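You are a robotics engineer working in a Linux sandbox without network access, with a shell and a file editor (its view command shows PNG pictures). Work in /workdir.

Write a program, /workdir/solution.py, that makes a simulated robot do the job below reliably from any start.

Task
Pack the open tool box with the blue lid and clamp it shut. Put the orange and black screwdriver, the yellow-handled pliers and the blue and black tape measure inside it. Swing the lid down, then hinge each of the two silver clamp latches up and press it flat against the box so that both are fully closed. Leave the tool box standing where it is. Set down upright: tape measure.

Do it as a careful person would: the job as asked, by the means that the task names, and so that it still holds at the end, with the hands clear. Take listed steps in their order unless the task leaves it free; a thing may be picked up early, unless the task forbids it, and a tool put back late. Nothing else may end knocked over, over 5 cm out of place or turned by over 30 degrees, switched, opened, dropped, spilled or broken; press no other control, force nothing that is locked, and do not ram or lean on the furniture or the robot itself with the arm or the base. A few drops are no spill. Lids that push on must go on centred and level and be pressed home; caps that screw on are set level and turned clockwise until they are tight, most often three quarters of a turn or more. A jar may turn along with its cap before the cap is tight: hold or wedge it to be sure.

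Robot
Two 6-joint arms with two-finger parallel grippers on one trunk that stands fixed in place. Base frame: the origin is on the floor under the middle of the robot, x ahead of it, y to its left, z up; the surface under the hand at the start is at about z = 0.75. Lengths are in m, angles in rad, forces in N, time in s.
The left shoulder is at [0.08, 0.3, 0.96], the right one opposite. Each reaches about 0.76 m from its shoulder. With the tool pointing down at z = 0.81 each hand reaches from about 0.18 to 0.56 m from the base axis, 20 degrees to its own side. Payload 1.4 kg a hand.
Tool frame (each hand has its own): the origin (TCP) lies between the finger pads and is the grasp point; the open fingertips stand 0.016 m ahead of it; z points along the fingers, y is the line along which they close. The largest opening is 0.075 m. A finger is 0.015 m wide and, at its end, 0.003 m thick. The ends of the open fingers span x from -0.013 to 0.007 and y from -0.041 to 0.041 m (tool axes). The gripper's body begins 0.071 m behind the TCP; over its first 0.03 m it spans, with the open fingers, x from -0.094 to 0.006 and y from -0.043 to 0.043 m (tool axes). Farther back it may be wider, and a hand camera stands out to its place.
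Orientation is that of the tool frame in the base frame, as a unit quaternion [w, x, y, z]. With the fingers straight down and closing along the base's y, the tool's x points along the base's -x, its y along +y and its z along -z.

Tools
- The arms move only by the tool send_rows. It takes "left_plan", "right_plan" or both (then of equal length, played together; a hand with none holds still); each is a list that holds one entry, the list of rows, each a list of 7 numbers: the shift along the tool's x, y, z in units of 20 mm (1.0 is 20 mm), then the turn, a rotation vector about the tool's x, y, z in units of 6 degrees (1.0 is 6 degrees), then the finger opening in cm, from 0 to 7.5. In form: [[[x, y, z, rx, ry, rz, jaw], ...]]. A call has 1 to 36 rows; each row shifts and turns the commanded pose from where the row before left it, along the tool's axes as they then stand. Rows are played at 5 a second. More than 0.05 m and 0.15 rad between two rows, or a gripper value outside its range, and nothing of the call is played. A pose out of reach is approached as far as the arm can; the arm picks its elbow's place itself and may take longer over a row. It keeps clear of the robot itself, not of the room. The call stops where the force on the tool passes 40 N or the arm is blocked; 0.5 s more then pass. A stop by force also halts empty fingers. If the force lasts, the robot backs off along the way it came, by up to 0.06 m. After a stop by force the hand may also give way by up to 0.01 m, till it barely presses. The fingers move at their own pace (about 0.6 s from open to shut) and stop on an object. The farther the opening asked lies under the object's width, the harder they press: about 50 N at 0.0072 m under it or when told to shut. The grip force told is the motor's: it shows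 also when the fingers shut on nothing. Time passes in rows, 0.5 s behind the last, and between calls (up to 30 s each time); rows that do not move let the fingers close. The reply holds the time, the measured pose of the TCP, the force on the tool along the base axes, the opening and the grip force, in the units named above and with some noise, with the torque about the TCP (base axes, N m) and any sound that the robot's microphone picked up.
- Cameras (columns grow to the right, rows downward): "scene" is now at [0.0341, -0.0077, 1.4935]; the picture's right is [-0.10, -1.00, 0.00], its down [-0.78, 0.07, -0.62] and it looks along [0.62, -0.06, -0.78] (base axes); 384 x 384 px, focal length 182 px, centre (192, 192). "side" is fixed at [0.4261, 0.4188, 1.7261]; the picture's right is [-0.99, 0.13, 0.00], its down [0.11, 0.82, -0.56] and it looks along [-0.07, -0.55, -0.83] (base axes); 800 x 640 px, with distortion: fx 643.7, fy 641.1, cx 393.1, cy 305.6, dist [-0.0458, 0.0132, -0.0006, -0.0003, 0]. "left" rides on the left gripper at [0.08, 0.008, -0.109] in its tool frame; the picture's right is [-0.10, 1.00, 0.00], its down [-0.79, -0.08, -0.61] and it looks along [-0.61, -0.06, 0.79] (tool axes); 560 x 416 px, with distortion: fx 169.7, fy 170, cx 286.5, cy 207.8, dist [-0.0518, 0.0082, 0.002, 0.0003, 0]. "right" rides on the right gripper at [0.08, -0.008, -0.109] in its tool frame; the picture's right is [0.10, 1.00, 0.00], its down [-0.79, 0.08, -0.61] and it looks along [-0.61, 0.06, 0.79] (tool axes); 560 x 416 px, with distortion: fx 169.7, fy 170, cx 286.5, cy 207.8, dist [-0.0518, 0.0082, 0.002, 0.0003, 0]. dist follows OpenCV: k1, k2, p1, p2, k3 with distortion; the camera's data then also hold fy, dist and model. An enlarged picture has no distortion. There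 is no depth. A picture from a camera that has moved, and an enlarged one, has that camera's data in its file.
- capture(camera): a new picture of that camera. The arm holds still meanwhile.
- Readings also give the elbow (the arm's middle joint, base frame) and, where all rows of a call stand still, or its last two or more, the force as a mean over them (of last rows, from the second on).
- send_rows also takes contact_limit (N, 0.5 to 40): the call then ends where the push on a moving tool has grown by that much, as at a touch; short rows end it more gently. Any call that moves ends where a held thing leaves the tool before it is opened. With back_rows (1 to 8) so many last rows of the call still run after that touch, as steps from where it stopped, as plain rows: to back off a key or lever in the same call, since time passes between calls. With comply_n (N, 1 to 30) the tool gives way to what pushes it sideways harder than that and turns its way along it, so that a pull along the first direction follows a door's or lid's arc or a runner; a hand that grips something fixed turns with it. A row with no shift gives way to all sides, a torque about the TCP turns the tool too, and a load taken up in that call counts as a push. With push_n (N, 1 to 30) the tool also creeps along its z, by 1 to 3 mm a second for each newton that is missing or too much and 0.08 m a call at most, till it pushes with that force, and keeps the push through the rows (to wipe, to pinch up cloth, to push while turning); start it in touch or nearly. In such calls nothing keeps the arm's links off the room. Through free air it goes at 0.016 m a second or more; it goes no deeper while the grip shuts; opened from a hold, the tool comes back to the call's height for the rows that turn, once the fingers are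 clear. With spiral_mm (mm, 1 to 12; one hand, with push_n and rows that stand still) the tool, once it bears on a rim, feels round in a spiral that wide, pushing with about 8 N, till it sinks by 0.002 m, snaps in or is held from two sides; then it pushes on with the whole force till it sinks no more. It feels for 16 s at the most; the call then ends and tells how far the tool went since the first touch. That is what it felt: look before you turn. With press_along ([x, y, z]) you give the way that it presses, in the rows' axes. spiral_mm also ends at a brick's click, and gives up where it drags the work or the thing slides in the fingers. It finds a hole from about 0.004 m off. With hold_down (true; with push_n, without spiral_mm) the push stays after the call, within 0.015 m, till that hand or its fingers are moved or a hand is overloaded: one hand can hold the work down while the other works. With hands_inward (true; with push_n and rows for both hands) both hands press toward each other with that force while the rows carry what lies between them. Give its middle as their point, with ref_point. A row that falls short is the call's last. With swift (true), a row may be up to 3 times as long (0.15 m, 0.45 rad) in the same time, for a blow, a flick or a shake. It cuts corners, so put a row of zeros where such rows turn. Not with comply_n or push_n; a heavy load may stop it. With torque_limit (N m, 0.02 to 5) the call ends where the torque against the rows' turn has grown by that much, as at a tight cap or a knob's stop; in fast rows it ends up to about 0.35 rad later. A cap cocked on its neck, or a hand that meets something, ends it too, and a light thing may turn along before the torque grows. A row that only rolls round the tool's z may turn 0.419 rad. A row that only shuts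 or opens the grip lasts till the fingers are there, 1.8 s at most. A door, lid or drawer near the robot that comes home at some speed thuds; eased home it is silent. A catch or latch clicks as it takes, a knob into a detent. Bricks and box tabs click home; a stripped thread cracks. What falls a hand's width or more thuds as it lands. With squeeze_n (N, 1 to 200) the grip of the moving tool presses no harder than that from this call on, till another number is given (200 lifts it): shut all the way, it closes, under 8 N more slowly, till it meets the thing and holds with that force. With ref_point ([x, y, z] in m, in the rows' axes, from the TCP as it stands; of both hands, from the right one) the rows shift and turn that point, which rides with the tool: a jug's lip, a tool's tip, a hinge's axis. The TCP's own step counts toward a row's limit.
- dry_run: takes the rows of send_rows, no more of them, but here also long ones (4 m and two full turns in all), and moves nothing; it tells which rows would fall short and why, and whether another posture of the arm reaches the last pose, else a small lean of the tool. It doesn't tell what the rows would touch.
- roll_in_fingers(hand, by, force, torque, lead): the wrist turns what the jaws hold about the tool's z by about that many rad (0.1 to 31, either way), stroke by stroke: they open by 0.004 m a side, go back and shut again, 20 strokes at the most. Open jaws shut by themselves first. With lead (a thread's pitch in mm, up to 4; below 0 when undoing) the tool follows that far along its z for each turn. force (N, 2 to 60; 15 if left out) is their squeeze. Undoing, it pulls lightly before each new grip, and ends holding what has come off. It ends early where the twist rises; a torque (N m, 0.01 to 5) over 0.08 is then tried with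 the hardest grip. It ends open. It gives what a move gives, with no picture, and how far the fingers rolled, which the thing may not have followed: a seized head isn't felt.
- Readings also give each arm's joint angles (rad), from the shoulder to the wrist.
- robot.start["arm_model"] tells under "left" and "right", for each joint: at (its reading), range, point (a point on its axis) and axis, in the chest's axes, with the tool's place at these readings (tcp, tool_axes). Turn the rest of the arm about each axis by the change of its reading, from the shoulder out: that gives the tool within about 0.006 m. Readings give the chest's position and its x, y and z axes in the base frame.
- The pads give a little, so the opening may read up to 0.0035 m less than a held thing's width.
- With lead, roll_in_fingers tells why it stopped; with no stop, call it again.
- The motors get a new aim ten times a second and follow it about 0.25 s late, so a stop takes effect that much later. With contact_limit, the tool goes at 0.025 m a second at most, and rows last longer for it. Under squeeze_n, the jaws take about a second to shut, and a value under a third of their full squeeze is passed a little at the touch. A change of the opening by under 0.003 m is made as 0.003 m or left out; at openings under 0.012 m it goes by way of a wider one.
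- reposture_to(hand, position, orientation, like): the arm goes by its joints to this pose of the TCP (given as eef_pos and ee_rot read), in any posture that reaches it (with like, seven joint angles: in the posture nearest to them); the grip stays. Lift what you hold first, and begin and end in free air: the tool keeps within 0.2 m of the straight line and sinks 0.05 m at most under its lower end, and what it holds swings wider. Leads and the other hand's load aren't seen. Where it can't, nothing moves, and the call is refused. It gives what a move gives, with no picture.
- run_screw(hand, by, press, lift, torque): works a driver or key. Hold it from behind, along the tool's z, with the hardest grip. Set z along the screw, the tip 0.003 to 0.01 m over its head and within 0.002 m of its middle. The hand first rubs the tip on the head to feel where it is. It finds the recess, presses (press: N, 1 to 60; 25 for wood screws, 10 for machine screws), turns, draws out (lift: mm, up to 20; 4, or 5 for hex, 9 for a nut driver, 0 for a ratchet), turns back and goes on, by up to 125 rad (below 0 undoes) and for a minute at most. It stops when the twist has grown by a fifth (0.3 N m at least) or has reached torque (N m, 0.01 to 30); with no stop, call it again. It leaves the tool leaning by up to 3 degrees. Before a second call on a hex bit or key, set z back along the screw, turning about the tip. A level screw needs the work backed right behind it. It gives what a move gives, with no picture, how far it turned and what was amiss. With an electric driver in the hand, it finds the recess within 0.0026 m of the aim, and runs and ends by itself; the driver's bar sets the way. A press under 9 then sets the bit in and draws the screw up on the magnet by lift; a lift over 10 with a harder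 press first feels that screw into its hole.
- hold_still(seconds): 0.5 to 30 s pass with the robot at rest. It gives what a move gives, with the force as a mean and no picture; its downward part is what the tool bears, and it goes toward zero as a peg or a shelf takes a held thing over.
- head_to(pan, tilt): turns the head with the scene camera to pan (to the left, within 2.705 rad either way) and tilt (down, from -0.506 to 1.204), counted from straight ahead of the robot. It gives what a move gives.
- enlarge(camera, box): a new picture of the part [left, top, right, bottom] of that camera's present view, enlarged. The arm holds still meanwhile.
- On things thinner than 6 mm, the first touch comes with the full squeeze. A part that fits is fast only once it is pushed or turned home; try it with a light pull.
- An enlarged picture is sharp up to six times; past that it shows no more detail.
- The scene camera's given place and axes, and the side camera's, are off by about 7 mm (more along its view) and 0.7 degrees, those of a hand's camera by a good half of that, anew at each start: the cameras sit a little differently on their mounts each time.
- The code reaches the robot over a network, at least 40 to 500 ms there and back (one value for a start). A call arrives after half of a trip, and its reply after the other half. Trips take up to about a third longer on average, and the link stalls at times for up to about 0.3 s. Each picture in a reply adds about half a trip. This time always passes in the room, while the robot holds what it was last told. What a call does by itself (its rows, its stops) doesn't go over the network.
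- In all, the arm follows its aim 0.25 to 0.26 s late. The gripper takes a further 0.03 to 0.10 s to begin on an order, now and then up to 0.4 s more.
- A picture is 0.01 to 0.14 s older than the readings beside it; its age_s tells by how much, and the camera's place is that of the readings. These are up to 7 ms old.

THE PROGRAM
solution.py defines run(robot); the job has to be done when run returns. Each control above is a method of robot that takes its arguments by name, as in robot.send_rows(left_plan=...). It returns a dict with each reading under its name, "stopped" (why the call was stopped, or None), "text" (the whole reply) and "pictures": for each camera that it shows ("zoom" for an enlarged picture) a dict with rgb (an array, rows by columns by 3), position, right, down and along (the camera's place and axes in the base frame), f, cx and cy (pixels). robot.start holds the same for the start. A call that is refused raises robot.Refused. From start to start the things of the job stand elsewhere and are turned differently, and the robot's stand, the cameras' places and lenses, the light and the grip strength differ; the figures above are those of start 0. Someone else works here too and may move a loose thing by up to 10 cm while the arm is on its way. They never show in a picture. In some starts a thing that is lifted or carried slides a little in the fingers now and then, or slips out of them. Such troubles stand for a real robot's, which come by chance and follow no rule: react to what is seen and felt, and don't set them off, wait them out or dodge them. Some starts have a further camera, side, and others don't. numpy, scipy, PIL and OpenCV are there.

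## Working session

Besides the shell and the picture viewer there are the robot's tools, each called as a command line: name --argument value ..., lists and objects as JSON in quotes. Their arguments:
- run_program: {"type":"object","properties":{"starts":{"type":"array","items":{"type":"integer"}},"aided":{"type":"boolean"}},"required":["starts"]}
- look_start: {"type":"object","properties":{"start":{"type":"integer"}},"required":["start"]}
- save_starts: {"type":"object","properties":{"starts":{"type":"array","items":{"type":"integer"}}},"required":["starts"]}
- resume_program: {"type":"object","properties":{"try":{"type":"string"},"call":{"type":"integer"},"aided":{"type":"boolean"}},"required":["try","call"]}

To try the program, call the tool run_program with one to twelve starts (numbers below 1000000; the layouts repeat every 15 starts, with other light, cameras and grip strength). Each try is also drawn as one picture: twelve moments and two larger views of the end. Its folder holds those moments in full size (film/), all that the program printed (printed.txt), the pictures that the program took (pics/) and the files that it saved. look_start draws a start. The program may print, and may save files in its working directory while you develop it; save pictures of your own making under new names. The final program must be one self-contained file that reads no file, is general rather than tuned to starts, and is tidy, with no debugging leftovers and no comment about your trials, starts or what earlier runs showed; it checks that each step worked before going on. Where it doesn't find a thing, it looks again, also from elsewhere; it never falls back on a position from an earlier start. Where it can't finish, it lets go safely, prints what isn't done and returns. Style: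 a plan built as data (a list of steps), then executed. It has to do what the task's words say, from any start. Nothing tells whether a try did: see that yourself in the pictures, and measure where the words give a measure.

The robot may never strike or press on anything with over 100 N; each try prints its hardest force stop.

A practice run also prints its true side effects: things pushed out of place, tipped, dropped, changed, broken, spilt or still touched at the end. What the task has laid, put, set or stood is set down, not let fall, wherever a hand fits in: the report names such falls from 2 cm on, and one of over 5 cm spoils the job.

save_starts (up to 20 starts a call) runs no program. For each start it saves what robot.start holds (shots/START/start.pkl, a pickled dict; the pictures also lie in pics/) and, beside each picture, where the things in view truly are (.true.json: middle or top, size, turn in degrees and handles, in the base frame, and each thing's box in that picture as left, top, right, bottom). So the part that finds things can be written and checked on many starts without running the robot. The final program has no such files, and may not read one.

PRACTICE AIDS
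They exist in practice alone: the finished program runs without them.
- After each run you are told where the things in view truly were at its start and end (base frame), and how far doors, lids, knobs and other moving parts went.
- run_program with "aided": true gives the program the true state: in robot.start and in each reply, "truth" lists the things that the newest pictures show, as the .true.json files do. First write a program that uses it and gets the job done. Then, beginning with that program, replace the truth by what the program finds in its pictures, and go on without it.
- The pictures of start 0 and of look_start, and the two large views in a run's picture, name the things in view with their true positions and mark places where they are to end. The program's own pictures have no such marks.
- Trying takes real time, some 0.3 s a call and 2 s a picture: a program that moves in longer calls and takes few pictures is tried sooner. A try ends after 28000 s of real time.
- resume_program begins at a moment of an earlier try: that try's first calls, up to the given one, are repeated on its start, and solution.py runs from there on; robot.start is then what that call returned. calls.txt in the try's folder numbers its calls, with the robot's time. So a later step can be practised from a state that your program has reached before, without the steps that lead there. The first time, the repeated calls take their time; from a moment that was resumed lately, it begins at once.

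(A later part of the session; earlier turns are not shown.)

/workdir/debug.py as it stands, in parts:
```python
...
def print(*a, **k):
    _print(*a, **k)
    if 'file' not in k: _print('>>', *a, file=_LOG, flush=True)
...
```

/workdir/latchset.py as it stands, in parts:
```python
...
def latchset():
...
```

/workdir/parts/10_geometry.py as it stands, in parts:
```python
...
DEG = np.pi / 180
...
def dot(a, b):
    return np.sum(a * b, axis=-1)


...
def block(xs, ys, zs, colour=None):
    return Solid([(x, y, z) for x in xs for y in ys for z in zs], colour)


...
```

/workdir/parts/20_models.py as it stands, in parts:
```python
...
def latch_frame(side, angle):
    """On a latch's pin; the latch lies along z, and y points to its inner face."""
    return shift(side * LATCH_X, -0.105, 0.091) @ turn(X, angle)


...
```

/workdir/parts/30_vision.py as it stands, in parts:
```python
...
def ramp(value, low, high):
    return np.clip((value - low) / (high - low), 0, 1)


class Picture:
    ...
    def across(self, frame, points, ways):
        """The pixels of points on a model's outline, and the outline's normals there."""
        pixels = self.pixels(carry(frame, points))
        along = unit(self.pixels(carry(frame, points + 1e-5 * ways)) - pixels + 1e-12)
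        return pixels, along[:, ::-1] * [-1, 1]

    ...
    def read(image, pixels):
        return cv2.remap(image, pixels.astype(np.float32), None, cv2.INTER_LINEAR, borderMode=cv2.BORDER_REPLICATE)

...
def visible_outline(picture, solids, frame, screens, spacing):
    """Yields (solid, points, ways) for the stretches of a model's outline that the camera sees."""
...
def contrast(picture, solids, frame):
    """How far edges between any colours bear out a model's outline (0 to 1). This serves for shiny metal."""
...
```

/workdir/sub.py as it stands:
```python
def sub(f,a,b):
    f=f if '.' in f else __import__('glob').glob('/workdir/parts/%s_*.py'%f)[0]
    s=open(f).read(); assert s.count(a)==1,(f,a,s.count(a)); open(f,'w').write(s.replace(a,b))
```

```bash
cd /workdir && cat parts/80_job.py
```

```text
# ---------------------------------------------------------------------------------------------
# The job
# ---------------------------------------------------------------------------------------------

class Job:
    """The actions that the plan is made of. Each begins with both arms at rest."""

    def __init__(self, robot):
        self.robot = robot
        self.arms = [Arm(robot, side) for side in ('left', 'right')]
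        self.scene = Scene(robot)
        self.packed, self.pressed = set(), set()

    def screens(self):
        return [screen for arm in self.arms for screen in arm.screens()]

    def sight(self, arm):
        held = arm.load.carried(arm.pose).solids() if arm.load else []
        return arm.sight(self.scene.solids(), self.scene.box, self.scene.thing_screens() + held)

    def travel(self, arm, goal, opening, look):
        """Takes a hand to a goal. It looks before the way gets tight, and again at the goal."""
        obstacles = self.scene.obstacles()
        path = route(arm, arm.pose, goal, obstacles, opening, arm.load)
        roomy = arm.room(path, obstacles, opening, arm.load) > 0.03
        split = max(np.nonzero(roomy)[0], default=0) + 1
        arm.move(*path[:split])
        look()
        arm.settle(path[split - 1], tolerance=0.004, rounds=2)
        if split < len(path):
            arm.move(*path[split:], step=0.015)
        arm.settle(goal, tolerance=0.003, rounds=2)
        look()

    def retire(self, arm):
        """Brings a hand, open and empty, to rest."""
        if arm.load:
            arm.put_down()
        if np.linalg.norm(difference(arm.pose, arm.rest)[0]) > 0.05:
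            arm.lag[:] = arm.error[:] = 0
            if self.scene.box is None:
                arm.move(moved(arm.pose, 0.1 * Z), arm.rest)
            else:
                try:
                    path = route(arm, arm.pose, arm.rest, self.scene.obstacles(), arm.opening)
                except Trouble:
                    arm.rise()
                    raise
                arm.move(*path)
            arm.grip(WIDE)

    def stand_back(self):
        """Takes the hands out of the way, and a look at the scene."""
        for arm in self.arms:
            self.retire(arm)
        if self.scene.box is None:
            self.scene.find_box(self.screens())
        self.scene.look(self.screens())
        for thing in THINGS:
            if thing not in self.packed:
                self.find(thing, self.scene.picture)

    def find(self, thing, picture):
        if self.scene.find(thing, picture, self.screens()) and self.scene.inside(thing):
            self.packed.add(thing)

    def tour(self, arm, count):
        """Takes a hand to places from which its camera sees the box, and stops at each."""
        scene = self.scene
        for view in plan_views(arm, scene.box, scene.solids(), scene.obstacles(), count):
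            arm.move(*route(arm, arm.pose, view, scene.obstacles(), WIDE), step=0.04)
            yield

    def calibrate(self, arm):
        """Shows the box to a hand's camera from several sides. That counts only if the box stays put."""
        scene, box = self.scene, self.scene.box
        arm.calibration = Calibration(arm.kinematics, arm.mount)
        sightings = sum(arm.learn(scene.solids(), box, scene.thing_screens()) for _ in self.tour(arm, 7))
        self.stand_back()
        arm.calibrated = sightings >= 4 and np.linalg.norm(difference(box, scene.box)[0]) < 0.004

    def seek(self, thing):
        """Looks with the hands' cameras for a thing that the head's does not show."""
        for arm in self.arms:
            for _ in self.tour(arm, 5):
                self.find(thing, self.sight(arm))
                if thing in self.scene.bodies:
                    return self.retire(arm)
            self.retire(arm)
        raise Trouble(f'no camera shows the {thing.name}')

    def pack(self, thing):
        """Takes a thing into the box, or to a place on the table from where it can be taken there."""
        scene = self.scene
        if thing not in scene.bodies:
            self.seek(thing)
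        if thing in self.packed:
            return
        later = [other for other in THINGS if other is not thing and other not in self.packed]
        transfer = plan_packing(self.arms, thing, scene.bodies[thing], scene.obstacles(thing), scene.box, later, scene.bare)
        origin = self.pick(thing, transfer)
        try:
            self.put(thing, transfer, transfer.release)
        except Trouble:
            if transfer.arm.holds(transfer.grip):
                self.put(thing, transfer, origin)
            raise

    def pick(self, thing, transfer):
        """Grips a thing and lifts it a little. Gives the pose at which the hand could set it down again."""
        grip, arm, bodies = transfer.grip, transfer.arm, self.scene.bodies
        index, planned = bodies[thing].shape.grips.index(grip), bodies[thing].pose @ grip.spot

        def spot():
            return bodies[thing].pose @ bodies[thing].shape.grips[index].spot

        def look():
            there = self.scene.follow(thing, self.sight(arm), arm.screens())
            by, spin = np.linalg.norm(difference(planned, spot()), axis=1)
            if not there or by > 0.03 or spin > 15 * DEG:
                raise Trouble(f'the hand does not find the {thing.name} in the place expected')

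        arm.jaw = grip.opening
        self.travel(arm, moved(planned @ transfer.grasp, HOVER * Z), grip.opening, look)
        grasp, upright = spot() @ transfer.grasp, bodies[thing].shape.upright
        origin = spot() @ inverse(transfer.load.pose @ grip.seat) if upright else grasp
        if upright:
            arm.settle(moved(grasp, HOVER * Z))
            arm.move(grasp, step=0.008)
            arm.settle(grasp)
        else:
            arm.lower(grasp)
        if arm.pose[2, 3] > grasp[2, 3] + 0.008:
            arm.rise()
            raise Trouble(f'the fingers do not get down beside the {thing.name}')
        del bodies[thing]
        arm.load = transfer.load
        arm.grip(0, force=12, rows=6)
        arm.grip(0)
        if not arm.holds(grip):
            arm.let_go(grip.opening)
            raise Trouble(f'the fingers missed the {thing.name}')
        arm.move(moved(grasp, HOVER * Z), step=0.008)
        return origin

    def put(self, thing, transfer, release):
        grip, arm = transfer.grip, transfer.arm

        def look():
            self.sight(arm)
            if not arm.holds(grip):
                raise Trouble(f'the fingers have lost the {thing.name}')

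        look()
        self.travel(arm, moved(release, HOVER * Z), grip.width, look)
        arm.lower(release)
        if arm.pose[2, 3] > release[2, 3] + 0.015:
            raise Trouble(f'something is in the way of the {thing.name}')
        self.scene.bodies[thing] = Body(arm.load.shape, self.scene.resting(arm.pose @ arm.load.pose))
        arm.let_go(grip.loose)

    @contextmanager
    def at_work(self, arm, entry, opening):
        """Brings an open hand up to the lid or a latch. If the work there goes wrong, it lets go and backs off."""
        arm.jaw = opening
        self.travel(arm, entry, opening, partial(self.sight, arm))
        arm.settle(entry)
        try:
            yield
        except Trouble:
            arm.grip(opening, rows=4)
            arm.move(arm.pose @ shift(z=-0.05), step=0.008)
            raise

    def shut_lid(self):
        scene = self.scene
        obstacles = [Obstacle(scene.box, (-BOX_X, BOX_X), (-BOX_Y, BOX_Y), (0, RIM - 0.02))]
        arm, sweep = plan_sweep(self.arms, partial(lid_sweep, scene.box, scene.lid),
                                [(end, flip) for end in (-1, 1) for flip in (0, np.pi)],
                                [(0, 45 * DEG), (15 * DEG, 33 * DEG), (0.14, 0.18)], obstacles, WIDE)
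        with self.at_work(arm, sweep[0] @ shift(z=-0.05), WIDE):
            arm.move(sweep[0], step=0.01)
            arm.settle(sweep[0], tolerance=0.003, rounds=2)
            for stretch in np.split(sweep[1:], [4, 7, 10]):
                arm.move(*stretch, step=0.008)
                arm.settle(stretch[-1], tolerance=0.003, rounds=2)
            scene.lid = 0
            away = -unit(sweep[-1][:3, 2] * [1, 1, 0])
            arm.move(moved(sweep[-1], 0.04 * away), step=0.003)
            arm.move(moved(sweep[-1], 0.08 * away + 0.02 * Z), step=0.01)

    def raise_latch(self, side):
        scene, opening = self.scene, 0.064
        obstacles = [Obstacle(scene.box, (-BOX_X, BOX_X), (0.01 - BOX_Y, BOX_Y), (0, RIM + LID_THICK))]
        arm, sweep = plan_sweep(self.arms, partial(lifting_sweep, scene.box, side, scene.latches[side]), [(0,), (np.pi,)],
                                [(20 * DEG, 80 * DEG), (20 * DEG, 70 * DEG), (-10 * DEG, 10 * DEG)], obstacles, opening)
        with self.at_work(arm, sweep[0] @ shift(z=-0.035), opening):
            arm.move(sweep[0], step=0.008)
            arm.settle(sweep[0])
            arm.grip(0, force=6, rows=8)
            if abs(arm.opening - LATCH_WIDTH) > 0.006:
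                raise Trouble('the fingers missed the latch')
            for stretch in np.split(sweep[1:], 3):
                arm.move(*stretch, step=0.005)
                arm.settle(stretch[-1], tolerance=0.003, rounds=2)
            scene.latches[side] = LATCH_RAISED
            arm.grip(opening, rows=4)
            arm.move(arm.pose @ shift(z=-0.04), step=0.01)

    def clamp_latch(self, side):
        arm, sweep = plan_sweep(self.arms, partial(clamping_sweep, self.scene.box, side), [(0,), (np.pi,)],
                                [(31 * DEG, 39 * DEG)], [], WIDE)
        with self.at_work(arm, sweep[0], WIDE):
            for goal in sweep[1:]:
                arm.move(goal, step=0.005)
                arm.settle(goal, tolerance=0.002, rounds=2)
            for force in (8, 14, 20, 26, 33, 40, 50):
                arm.grip(0, force=force, rows=5)
                if 'click' in arm.text:
                    break
            self.pressed.add(side)
            arm.grip(WIDE, rows=4)
            arm.move(*sweep[1::-1], step=0.008)


@dataclass
class Step:
    title: str
    action: Callable[[], None]
    done: Callable[[], bool]
    attempts: int = 4


def build_plan(job):
    scene = job.scene
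    plan = [Step('find the tool box', job.stand_back, lambda: scene.box is not None)]
    plan += [Step(f'calibrate the {arm.side} arm', partial(job.calibrate, arm), lambda arm=arm: arm.calibrated, 2)
             for arm in job.arms]
    plan += [Step(f'put the {thing.name} in the box', partial(job.pack, thing), partial(job.packed.__contains__, thing), 6)
             for thing in THINGS]
    plan += [Step('swing the lid down', job.shut_lid, lambda: scene.lid == 0)]
    for side, name in ((-1, 'left'), (1, 'right')):
        plan += [Step(f'hinge the {name} latch up', partial(job.raise_latch, side),
                      lambda side=side: scene.latches[side] < 30 * DEG),
                 Step(f'press the {name} latch flat', partial(job.clamp_latch, side),
                      lambda side=side: side in job.pressed and scene.latches[side] < 6 * DEG)]
    return plan


def carry_out(plan, job):
    """Works at the first step whose check fails, until there is none or it has had its attempts. Gives what is left."""
    def attempt(action, title):
        try:
            action()
        except (Trouble, job.robot.Refused) as trouble:
            print(f'While trying to {title}: {trouble}.')
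            return False
        return True

    while (left := [step for step in plan if not step.done()]) and left[0].attempts:
        step = left[0]
        step.attempts -= 1
        attempt(step.action, step.title)
        if not any(attempt(job.stand_back, 'stand back') for _ in range(3)):
            break
    return left


def run(robot):
    job = Job(robot)
    left = carry_out(build_plan(job), job)
    print('Not done: ' + '; '.join(step.title for step in left) + '.' if left else 'The tool box is packed and clamped shut.')
```

```bash
cd /workdir && cp -r parts src/parts_v3 && cat debug.py lg.sh off.py t.py latchset.py t8.py; ls runs | tail -20
```

```text
# ======================= development only =======================
import pickle as _pk, sys as _sys, time as _time
np.set_printoptions(precision=4, suppress=True, linewidth=200)
_D = dict(n=0, truth={}, clock=0)
def _mm(a, b):
    s, r = difference(a, b); return 'mm %s deg %s' % ((s * 1e3).round(1), (r / DEG).round(1))
def _truth(name, key='centre'):
    return _D['truth'].get((name, key))
def _tbox():
    t = _truth('tool box', 'top')
    lid = _truth('tool box lid')
    if lid is None: return None
    ax = np.array(lid['axis']); yaw = np.arctan2(-ax[1], -ax[0])
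    return pose([*lid['pivot'][:2], TABLE]) @ turn(Z, yaw) @ shift(y=-.102)
def _state():
    o = []
    B = _tbox()
    if B is None: return ''
    o.append('box %s %.0f' % (B[:2, 3].round(3), heading(B) / DEG))
    for n in ('tool box lid', 'left tool box latch', 'right tool box latch'):
        if _truth(n): o.append('%.1f' % _truth(n)['now'])
    for n in ('cross screwdriver', 'pliers', 'tape measure'):
        t = _truth(n)
        if t: o.append('%s %s y%.0f t%.0f' % (n[:4], (carry(inverse(B), t['centre'])[0] * 1e3).round().astype(int), wrap(t['yaw'] * DEG - heading(B)) / DEG, t['tilt']))
    return ' | '.join(o)
class _Proxy:
    def __init__(s, r): s.r, s.start, s.Refused = r, r.start, r.Refused; s.note(r.start)
    def note(s, rep):
        _D['clock'] = rep.get('clock', _D['clock'])
        tr = rep.get('truth') or []
        for t in (tr['things'] if isinstance(tr, dict) else tr):
            _D['truth'][t['name'], 'top' if 'top' in t else 'centre'] = t
    def __getattr__(s, name):
        def call(**k):
            rep = getattr(s.r, name)(**k); s.note(rep); _D['calls'] = _D.get('calls', 0) + 1
            if name == 'capture' or name == 'enlarge' and k['box'][2] - k['box'][0] > 70: _D['pic'] = next(iter(rep['pictures'].values()))
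            if name == 'capture' and k['camera'] == 'scene': _D['whole'] = Picture(_D['pic'])
            if name == 'send_rows':
                odd = [l for l in rep['text'].splitlines() if not l.startswith(('left_', 'right_', 'clock', 'chest', 'head'))]
                odd = [l for l in odd if l.strip() and 'rows played' not in l and 'stops so far' not in l]
                if odd and any(w in ' '.join(odd) for w in ('heard', 'reach', 'stop', 'short', 'clear', 'itself')): _log('TEXT', ' / '.join(l for l in odd if 'joints allow' not in l)[:200])
            return rep
        return call
def _wrap(cls, name, after=None, before=None):
    old = getattr(cls, name) if isinstance(cls, type) else cls[name]
    def new(*a, **k):
        if before: before(*a, **k)
        r = old(*a, **k)
        if after: after(r, *a, **k)
        return r
    if isinstance(cls, type): setattr(cls, name, new)
    else: cls[name] = new
def _keep(tag, **k):
    _D['n'] += 1; name = '%03d_%s.pkl' % (_D['n'], tag)
    _pk.dump(dict(pic=_D['pic'], truth=dict(_D['truth']), **k), open(name, 'wb')); return name
_LOG = open('log.txt', 'w')
def _log(*a): print('[%d %.0fs]' % (_D.get('calls', 0), _D['clock']), *a, file=_LOG, flush=True)
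_print = print
def print(*a, **k):
    _print(*a, **k)
    if 'file' not in k: _print('>>', *a, file=_LOG, flush=True)
def _S(job): return dict(box=job.scene.box, lid=job.scene.lid, latches=dict(job.scene.latches), places={t.name: b.pose for t, b in job.scene.bodies.items()}, shapes={t.name: t.shapes.index(b.shape) for t, b in job.scene.bodies.items()})
def _A(arm): return dict(side=arm.side, tool=arm.pose, reading=arm.reading, opening=arm.opening, mount=arm.calibration.mount, amounts=arm.calibration.amounts, load=arm.load and (_D['thing'].name, _D['thing'].shapes.index(arm.load.shape), arm.load.pose))
def _fit_done(r, *a, **k): _D['fit'] = r
_wrap(globals(), 'best_fit', _fit_done)
_wrap(globals(), 'best_of', lambda r, *a, **k: _D.update(best=r))
_wrap(Fit, '__init__', lambda r, fit, *a, **k: _D.update(last=fit))
def _inhand(arm):
    if not arm.load: return ''
    th, T = _D['thing'], _D['T']; t = _truth({'screwdriver': 'cross screwdriver'}.get(th.name, th.name))
    if not t: return ''
    exp = _tbox() @ inverse(_D['job'].scene.box) @ arm.pose @ arm.load.pose; mid = {'screwdriver': (.056, 0, .0155), 'pliers': (0, 0, .008), 'tape measure': (0, 0, .033)}[th.name]
    return 'INHAND off %s tilt %.0f vs %.0f yaw %.0f vs %.0f' % (((carry(inverse(exp), t['centre'])[0] - mid) * 1e3).round(), t['tilt'], np.arccos(exp[2, 2].clip(-1, 1)) / DEG, t['yaw'], heading(exp) / DEG)
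def _sight(pic, arm, solids, frame, screens=()):
    f = _D['last']
    _log(_keep('sight', camera=pic.camera, **_A(arm), **_S(_D['job'])), arm.side, 'sup %.2f n %d' % (f.support, f.count), 'err', (arm.error[0] * 1e3).round(1), (arm.error[1] / DEG).round(1), _inhand(arm))
def _presight(arm, *a, **k): _D['was'] = arm.pose
_wrap(Arm, 'sight', _sight)
def _learnt(r, arm, *a):
    f, n, c = _D['fit'], _D['last'], arm.calibration
    _log(_keep('learn', camera=arm.pose @ c.mount, **_A(arm), **_S(_D['job'])), arm.side, r, 'sup %.2f n %d fing %.2f n %d' % (f.support, f.count, n.support, n.count), 'chg', _mm(_D['was'], arm.pose), 'base', (c.base * 1e3).round(), 'off', (c.offsets / DEG).round(1), 'mnt', ((c.mount - arm.mount)[:3, 3] * 1e3).round(1))
_wrap(Arm, 'learn', _learnt, _presight)
def _rel(p): l = inverse(_D['job'].scene.box) @ p; return '%s y%.0f' % ((l[:3, 3] * 1e3).round().astype(int), heading(l) / DEG)
def _found(r, scene, thing, picture, screens):
    f = _D['best']; _log('  find', thing.name, r, f and 'sup %.2f n %d' % (f.support, f.count), r and (thing.shapes.index(scene.bodies[thing].shape), _rel(scene.bodies[thing].pose)))
_wrap(Scene, 'find', _found)
def _followed(r, scene, thing, picture, screens):
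    f = _D['best']; _log('  follow', r, 'sup %.2f n %d' % (f.support, f.count), thing.shapes.index(scene.bodies[thing].shape), _rel(f.pose))
_wrap(Scene, 'follow', _followed)
_wrap(Scene, 'look', lambda r, scene, screens: _log(_keep('scene', camera=scene.picture.camera, hands=[_A(a) for a in _D['job'].arms], **_S(_D['job'])), 'box', scene.box[:2, 3].round(3), '%.1f lid %.0f latches %.1f %.1f' % (heading(scene.box) / DEG, scene.lid / DEG, scene.latches[-1] / DEG, scene.latches[1] / DEG), '\n      TRUE', _state()))
def _settled(r, arm, goal, *a, **k): _log('  settle', _mm(goal, arm.pose), 'lag', (arm.lag[0] * 1e3).round())
#_wrap(Arm, 'settle', _settled)
def _lowered(r, arm, goal, **k): _log('  lowered', _mm(goal, arm.pose), 'aim-read', ((arm.aim - arm.reading)[:3, 3] * 1e3).round(), 'F', arm.force, 'fz', _D['fz'][-11:])
_wrap(Arm, 'lower', _lowered, lambda *a, **k: _D.update(fz=[]))
_wrap(Arm, 'take', lambda r, arm, rep: _D.setdefault('fz', []).append(round(arm.force[2])))
_wrap(Arm, 'grip', lambda r, arm, opening, force=200, rows=3: _log('  grip', opening, force, '-> %.4f' % arm.opening))
def _planned(T, arms, thing, body, *a): _D.update(T=T, thing=thing); _log('PLAN', thing.name, 'grip', body.shape.grips.index(T.grip), T.arm.side, 'rating %.2f' % T.rating, 'z', T.grasp[:3, 2].round(2), 'y', T.grasp[:3, 1].round(2), 'rest', _rel(T.release @ T.load.pose))
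_wrap(globals(), 'plan_packing', _planned)
def _swept(r, arms, poses, choices, bounds, obstacles, opening):
    l = inverse(_D['job'].scene.box) @ r[1]; _log('SWEEP', r[0].side, 'rating %.2f' % r[0].rating(r[1], obstacles, opening).min(), 'z', l[0][:3, 2].round(2), l[-1][:3, 2].round(2), 'x', l[-1][:3, 0].round(2))
_wrap(globals(), 'plan_sweep', _swept)
def _plan(plan, job):
    for st in plan:
        def act(st=st, f=st.action): _log('=====', st.title); f()
        st.action = act
_wrap(globals(), 'build_plan', _plan)
def _played(r, arm, aims, **k):
    if _D.get('lid') and _tbox() is not None:
        l = inverse(_D['job'].scene.box) @ arm.pose; g = inverse(_D['job'].scene.box) @ arm.calibration.true(arm.aim)
        _log('   at', (l[:3, 3] * 1e3).round(), 'aim-read', (difference(arm.reading, arm.aim)[0] @ _tbox()[:3, :3] * 1e3).round(), (difference(arm.reading, arm.aim)[1] @ _tbox()[:3, :3] / DEG).round(), 'F', (arm.force @ _tbox()[:3, :3]).round(), _state()[:38])
_wrap(Arm, 'play', _played)
_wrap(Job, 'shut_lid', lambda *a: _D.update(lid=0), lambda *a: _D.update(lid=1))
def _init(r, job, robot): _D['job'] = job
_wrap(Job, '__init__', _init)
_run = run
def run(robot):
    _run(_Proxy(robot)); _log('END', _state())
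#!/bin/bash
# lg.sh run [width] [from-regex] : log without calibration noise
awk -v pat="===== ${3:-put the screw}" '$0~pat{p=1} p' runs/$1/log.txt | grep -v "grip 0.075\|find .* True" | cut -c1-${2:-200}
# offline harness: rebuild scene/arms from a *_scene.pkl
exec(open('/workdir/show.py').read().split("if __name__")[0].replace("# python3","#"))
for f in('50_arm','60_planning','70_scene','80_job'): exec(open('/workdir/parts/%s.py'%f).read())
class R0: start=start(0)
def tbox(d):
    lid=d['truth'][('tool box lid','centre')]; ax=np.array(lid['axis']); yaw=np.arctan2(-ax[1],-ax[0])
    return pose([*lid['pivot'][:2],TABLE])@turn(Z,yaw)@shift(y=-.102)
def rebuild(f):
    d,p=loadp(f); job=Job(R0); sc=job.scene; sc.box,sc.lid,sc.latches,sc.picture=d['box'],d['lid'],d['latches'],p
    sc.bodies={TN[n]:Body(TN[n].shapes[d.get('shapes',{}).get(n,0)],v) for n,v in d['places'].items()}
    for a,h in zip(job.arms,d['hands']):
        a.reading,a.opening,a.calibrated=h['reading'],h['opening'],True
        if 'amounts' in h: a.calibration.adopt(h['amounts'])
    return d,p,job
def rel(B,T): l=inverse(B)@T; return '%s y%.0f'%((l[:3,3]*1e3).round().astype(int),heading(l)/DEG)
# python3 t.py layout[:j4deg] ...   offline planner test on nominal places
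from off import *
SCREWDRIVER,PLIERS,TAPE=THINGS
rel0={SCREWDRIVER:shift(-.231,-.15)@turn(Z,-np.pi/2),PLIERS:shift(-.231,.194)@turn(Z,-np.pi/2),TAPE:shift(-.231,0)@turn(Z,-np.pi/2)}
def mkarms(j4=0,j6=0):
    arms=[Arm(R0,s) for s in('left','right')]
    for a in arms:
        a.calibrated=True; a.calibration.adopt(np.r_[.0037*j4,0,0,0,0,0,j4*DEG,0,j6*DEG,np.zeros(6)]/Calibration.SPREAD)
    return arms
def bare(B): return lambda p:(carry(inverse(B),p.reshape(-1,3))[:,0].reshape(p.shape[:-1])>-.33)*(p[...,0]>.13)*1.
def trial(arms,B,bodies,tag,things=THINGS,routes=True):
    for th in things:
      for n in range(3):
        obs=box_obstacles(B,LID_OPEN,{-1:LATCH_OPEN,1:LATCH_OPEN})+[o for t,b in bodies.items() if t is not th for o in body_obstacles(b)]
        b=bodies[th]
        t0=time.time(); T=plan_packing(arms,th,b,obs,B,THINGS[THINGS.index(th)+1:],bare(B)); a=T.arm; G=b.pose@T.grip.spot@T.grasp
        o='%s %s g%d %s r %.2f c %.2f z %s y %s rest %s %.0fs'%(tag,th.name[:4],b.shape.grips.index(T.grip),a.side,T.rating,T.cost,T.grasp[:3,2].round(2),T.grasp[:3,1].round(2),rel(B,T.release@T.load.pose),time.time()-t0)
        for nm,p,q,w in(('in',a.rest,moved(G,.04*Z),T.grip.opening),('carry',moved(G,.04*Z),moved(T.release,.04*Z),T.grip.width),('out',moved(T.release,.04*Z),a.rest,T.grip.loose))[:3*routes]:
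            L=T.load if nm=='carry' else None
            try: path=route(a,p,q,obs,w,L); o+=' | m%.2f r%.0f'%(a.margin(path).min(),1e3*a.room(path,obs,w,L).min())
            except Trouble as e: o+=' | '+nm+' FAIL'
        print(o,flush=True); P=T.release@T.load.pose; S=P@T.grip.seat; inb=np.all(np.abs(carry(inverse(B),P[:3,3])[0,:2])<[.2,.1]); bodies[th]=Body(T.load.shape,shift(*S[:2,3],TABLE+WALL*inb)@turn(Z,heading(P))@shift(*-T.grip.seat[:2,3]))
        if inb: break
if __name__=='__main__':
  for arg in sys.argv[1:]:
    s,j4=(list(map(int,arg.split(':')))+[0])[:2]; B=planar(*LAY[s],-45)
    trial(mkarms(j4),B,{t:Body(t.shapes[0],B@r) for t,r in rel0.items()},arg)
exec(open('off.py').read())
import glob,re,os
from PIL import Image
def latchset():
    data=[]
    for f in sorted(glob.glob('runs/022_start*/*latch.pkl')):
        d,p=loadp(f); side=d['side']
        data.append((f[5:-10],p,side,d['truth'][(('left' if side<0 else 'right')+' tool box latch','centre')]['now'],d['box']))
    for r in sorted(glob.glob('runs/02[4-9]_*')+glob.glob('runs/0[3-9]?_*')):
        z=[(j,json.load(open(j))) for j in sorted(glob.glob(r+'/pics/*zoom.json'))]; z=[(j,m) for j,m in z if m['f']>800]
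        sc=[f for f in sorted(glob.glob(r+'/*scene.pkl')) if pickle.load(open(f,'rb'))['lid']==0]
        if len(z)!=2*len(sc): continue
        for i,f in enumerate(sc):
            d=pickle.load(open(f,'rb'))
            if not d['truth']: continue
            for side,(j,m) in zip((-1,1),z[2*i:2*i+2]):
                m['rgb']=np.array(Image.open(j[:-5]+'.png').convert('RGB'))
                data.append((f[5:-10],Picture(m,d['camera']),side,d['truth'][(('left' if side<0 else 'right')+' tool box latch','centre')]['now'],d['box']))
    return data
exec(open('latchset.py').read())
data=latchset(); A=np.linspace(0,90,37)
def model(v):
    v=np.array(v)/1e3
    return [block((-v[0], v[0]), (-v[1], -v[2]), (v[3], v[4]), 'light'),block((-v[0], v[0]), (-v[1], v[5]), (v[4]-.003, v[4]), 'light'),block((-v[6], v[6]), (-v[7], -v[1]), (v[8], v[8]+.003), 'light')]
S=np.array([(x,y) for x in range(-3,4) for y in range(-3,4)],float)
def con(p,solids,frame,lo=.05,hi=.35,wb=1,ws=.005,w=1.5):
    px,n=(np.vstack(a) for a in zip(*(p.across(frame,pts,ways) for _,pts,ways in visible_outline(p,solids,frame,(),2/p.focal[0]))))
    P=px+S[:,None]
    o,i=np.log(p.read(p.rgb,P+w*n)+.06),np.log(p.read(p.rgb,P-w*n)+.06)
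    e=ramp(np.linalg.norm(o-i,axis=2),lo,hi)
    b=p.read(p.maps['blue'],P-2.5*n)
    return ((e-wb*b).mean(axis=1)-ws*dot(S,S)).max()
def tot(v): 
    m=model(v); return -np.mean([con(p,m,B@latch_frame(s,t*DEG)) for f,p,s,t,B in data if t<80 or hash(f)%2])
v=np.array([19,12.5,8.5,2.5,51,0,16,21,44.]); best=tot(v); print(best)
for st in (1.5,1,.5):
    for i in range(len(v)):
        for sg in (1,-1):
            while True:
                w=v.copy(); w[i]+=sg*st; c=tot(w)
                if c<best: v,best=w,c
                else: break
    print(v,best)
m=model(v)
for kw in (dict(),dict(wb=0),dict(hi=.2),dict(hi=.2,lo=.03,w=1),dict(ws=.002)):
    bad=[];mg=[]
    for n,p,s,t,B in data:
        sc=np.array([con(p,m,B@latch_frame(s,a*DEG),**kw) for a in A]); i=sc.argmax()
        if abs(A[i]-t)>3 and t<80 or abs(A[i]-t)>8: bad.append((round(t),int(A[i])))
        mg.append(sc[abs(A-t)<=4].max()-sc[abs(A-t)>(7 if t<80 else 12)].max())
    print(kw,bad,np.sort(mg)[:8].round(2))
020_start7
021_start0
022_start10
022_start12
022_start6
022_start7
022_start8
022_start9
023_start6
024_start0
024_start1
024_start2
024_start3
024_start4
024_start6
025_start11
025_start13
025_start14
025_start21
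025_start5
```

```bash
cd /workdir && export OMP_NUM_THREADS=1 OPENBLAS_NUM_THREADS=1 && python3 - <<'E'
from sub import sub
sub('20','''LATCH = block((-0.02, 0.02), (-0.011, -0.008), (0.004, 0.05), 'light')
LATCH_PARTS = [block((-0.019, 0.019), (-0.0125, -0.0085), (0.0025, 0.051), 'light'),
               block((-0.019, 0.019), (-0.0125, 0), (0.048, 0.051), 'light'),
               block((-0.016, 0.016), (-0.021, -0.0125), (0.044, 0.047), 'light')]
''','''LATCH = block((-0.02, 0.02), (-0.011, -0.008), (0.004, 0.05), 'light')
LATCH_IN_DETAIL = [block((-0.019, 0.019), (-0.011, -0.0085), (-0.002, 0.0485), 'light'),
                   block((-0.019, 0.019), (-0.011, 0), (0.0455, 0.0485), 'light'),
                   block((-0.0145, 0.0145), (-0.0225, -0.011), (0.046, 0.049), 'light')]
''')
sub('30','''    steps = [0.0]
    for _, points, ways in visible_outline(picture, solids, frame, (), 2 / picture.focal[0]):
        pixels, normals = picture.across(frame, points, ways)
        outer, inner = np.log(picture.read(picture.rgb, np.array([pixels + 1.5 * normals, pixels - 1.5 * normals])) + 0.06)
        steps.extend(np.linalg.norm(outer - inner, axis=1))
    return ramp(np.array(steps), 0.05, 0.35).mean()
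''','''    stretches = [picture.across(frame, points, ways)
                 for _, points, ways in visible_outline(picture, solids, frame, (), 2 / picture.focal[0])]
    if not stretches:
        return 0.0
    pixels, normals = np.concatenate(stretches, axis=1)
    shifts = np.mgrid[-3:4, -3:4].reshape(2, -1).T
    outer, inner = (np.log(picture.read(picture.rgb, pixels + way + shifts[:, None]) + 0.06)
                    for way in (normals, -normals))
    steps = ramp(np.linalg.norm(outer - inner, axis=2), 0.03, 0.2)
    return np.max(steps.mean(axis=1) - 0.005 * dot(shifts, shifts))
''')
sub('70','LATCH_PARTS','LATCH_IN_DETAIL')
E
cat > t9.py <<'E'
exec(open('latchset.py').read())
data=latchset(); A=np.linspace(0,90,37); bad=[];mg=[];er=[]
for n,p,s,t,B in data:
    sc=np.array([contrast(p,LATCH_IN_DETAIL,B@latch_frame(s,a*DEG)) for a in A]); i=sc.argmax()
    if abs(A[i]-t)>3 and t<80 or abs(A[i]-t)>8: bad.append((n,round(t),int(A[i])))
    mg.append(sc[abs(A-t)<=4].max()-sc[abs(A-t)>(7 if t<80 else 12)].max()); er.append((round(t,1),A[i]))
print(len(data),bad,np.sort(mg)[:12].round(2)); print(sorted(set((float(a),float(b)) for a,b in er)))
E
python3 t9.py
```

```text
164 [] [0.05 0.09 0.1  0.11 0.11 0.11 0.12 0.14 0.14 0.16 0.16 0.16]
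[(0.0, 0.0), (11.0, 10.0), (13.1, 12.5), (13.5, 12.5), (14.3, 12.5), (15.0, 15.0), (15.5, 15.0), (15.6, 15.0), (16.0, 15.0), (16.6, 17.5), (17.0, 15.0), (17.2, 20.0), (17.6, 17.5), (17.7, 17.5), (17.8, 17.5), (18.0, 20.0), (18.2, 17.5), (18.3, 20.0), (19.1, 20.0), (19.2, 17.5), (19.7, 20.0), (20.1, 17.5), (20.1, 20.0), (20.5, 20.0), (20.7, 20.0), (20.7, 22.5), (21.3, 22.5), (21.5, 22.5), (21.9, 22.5), (22.3, 25.0), (22.8, 22.5), (23.0, 25.0), (25.6, 25.0), (26.8, 27.5), (40.1, 42.5), (90.0, 85.0), (90.0, 87.5), (90.0, 90.0)]
```

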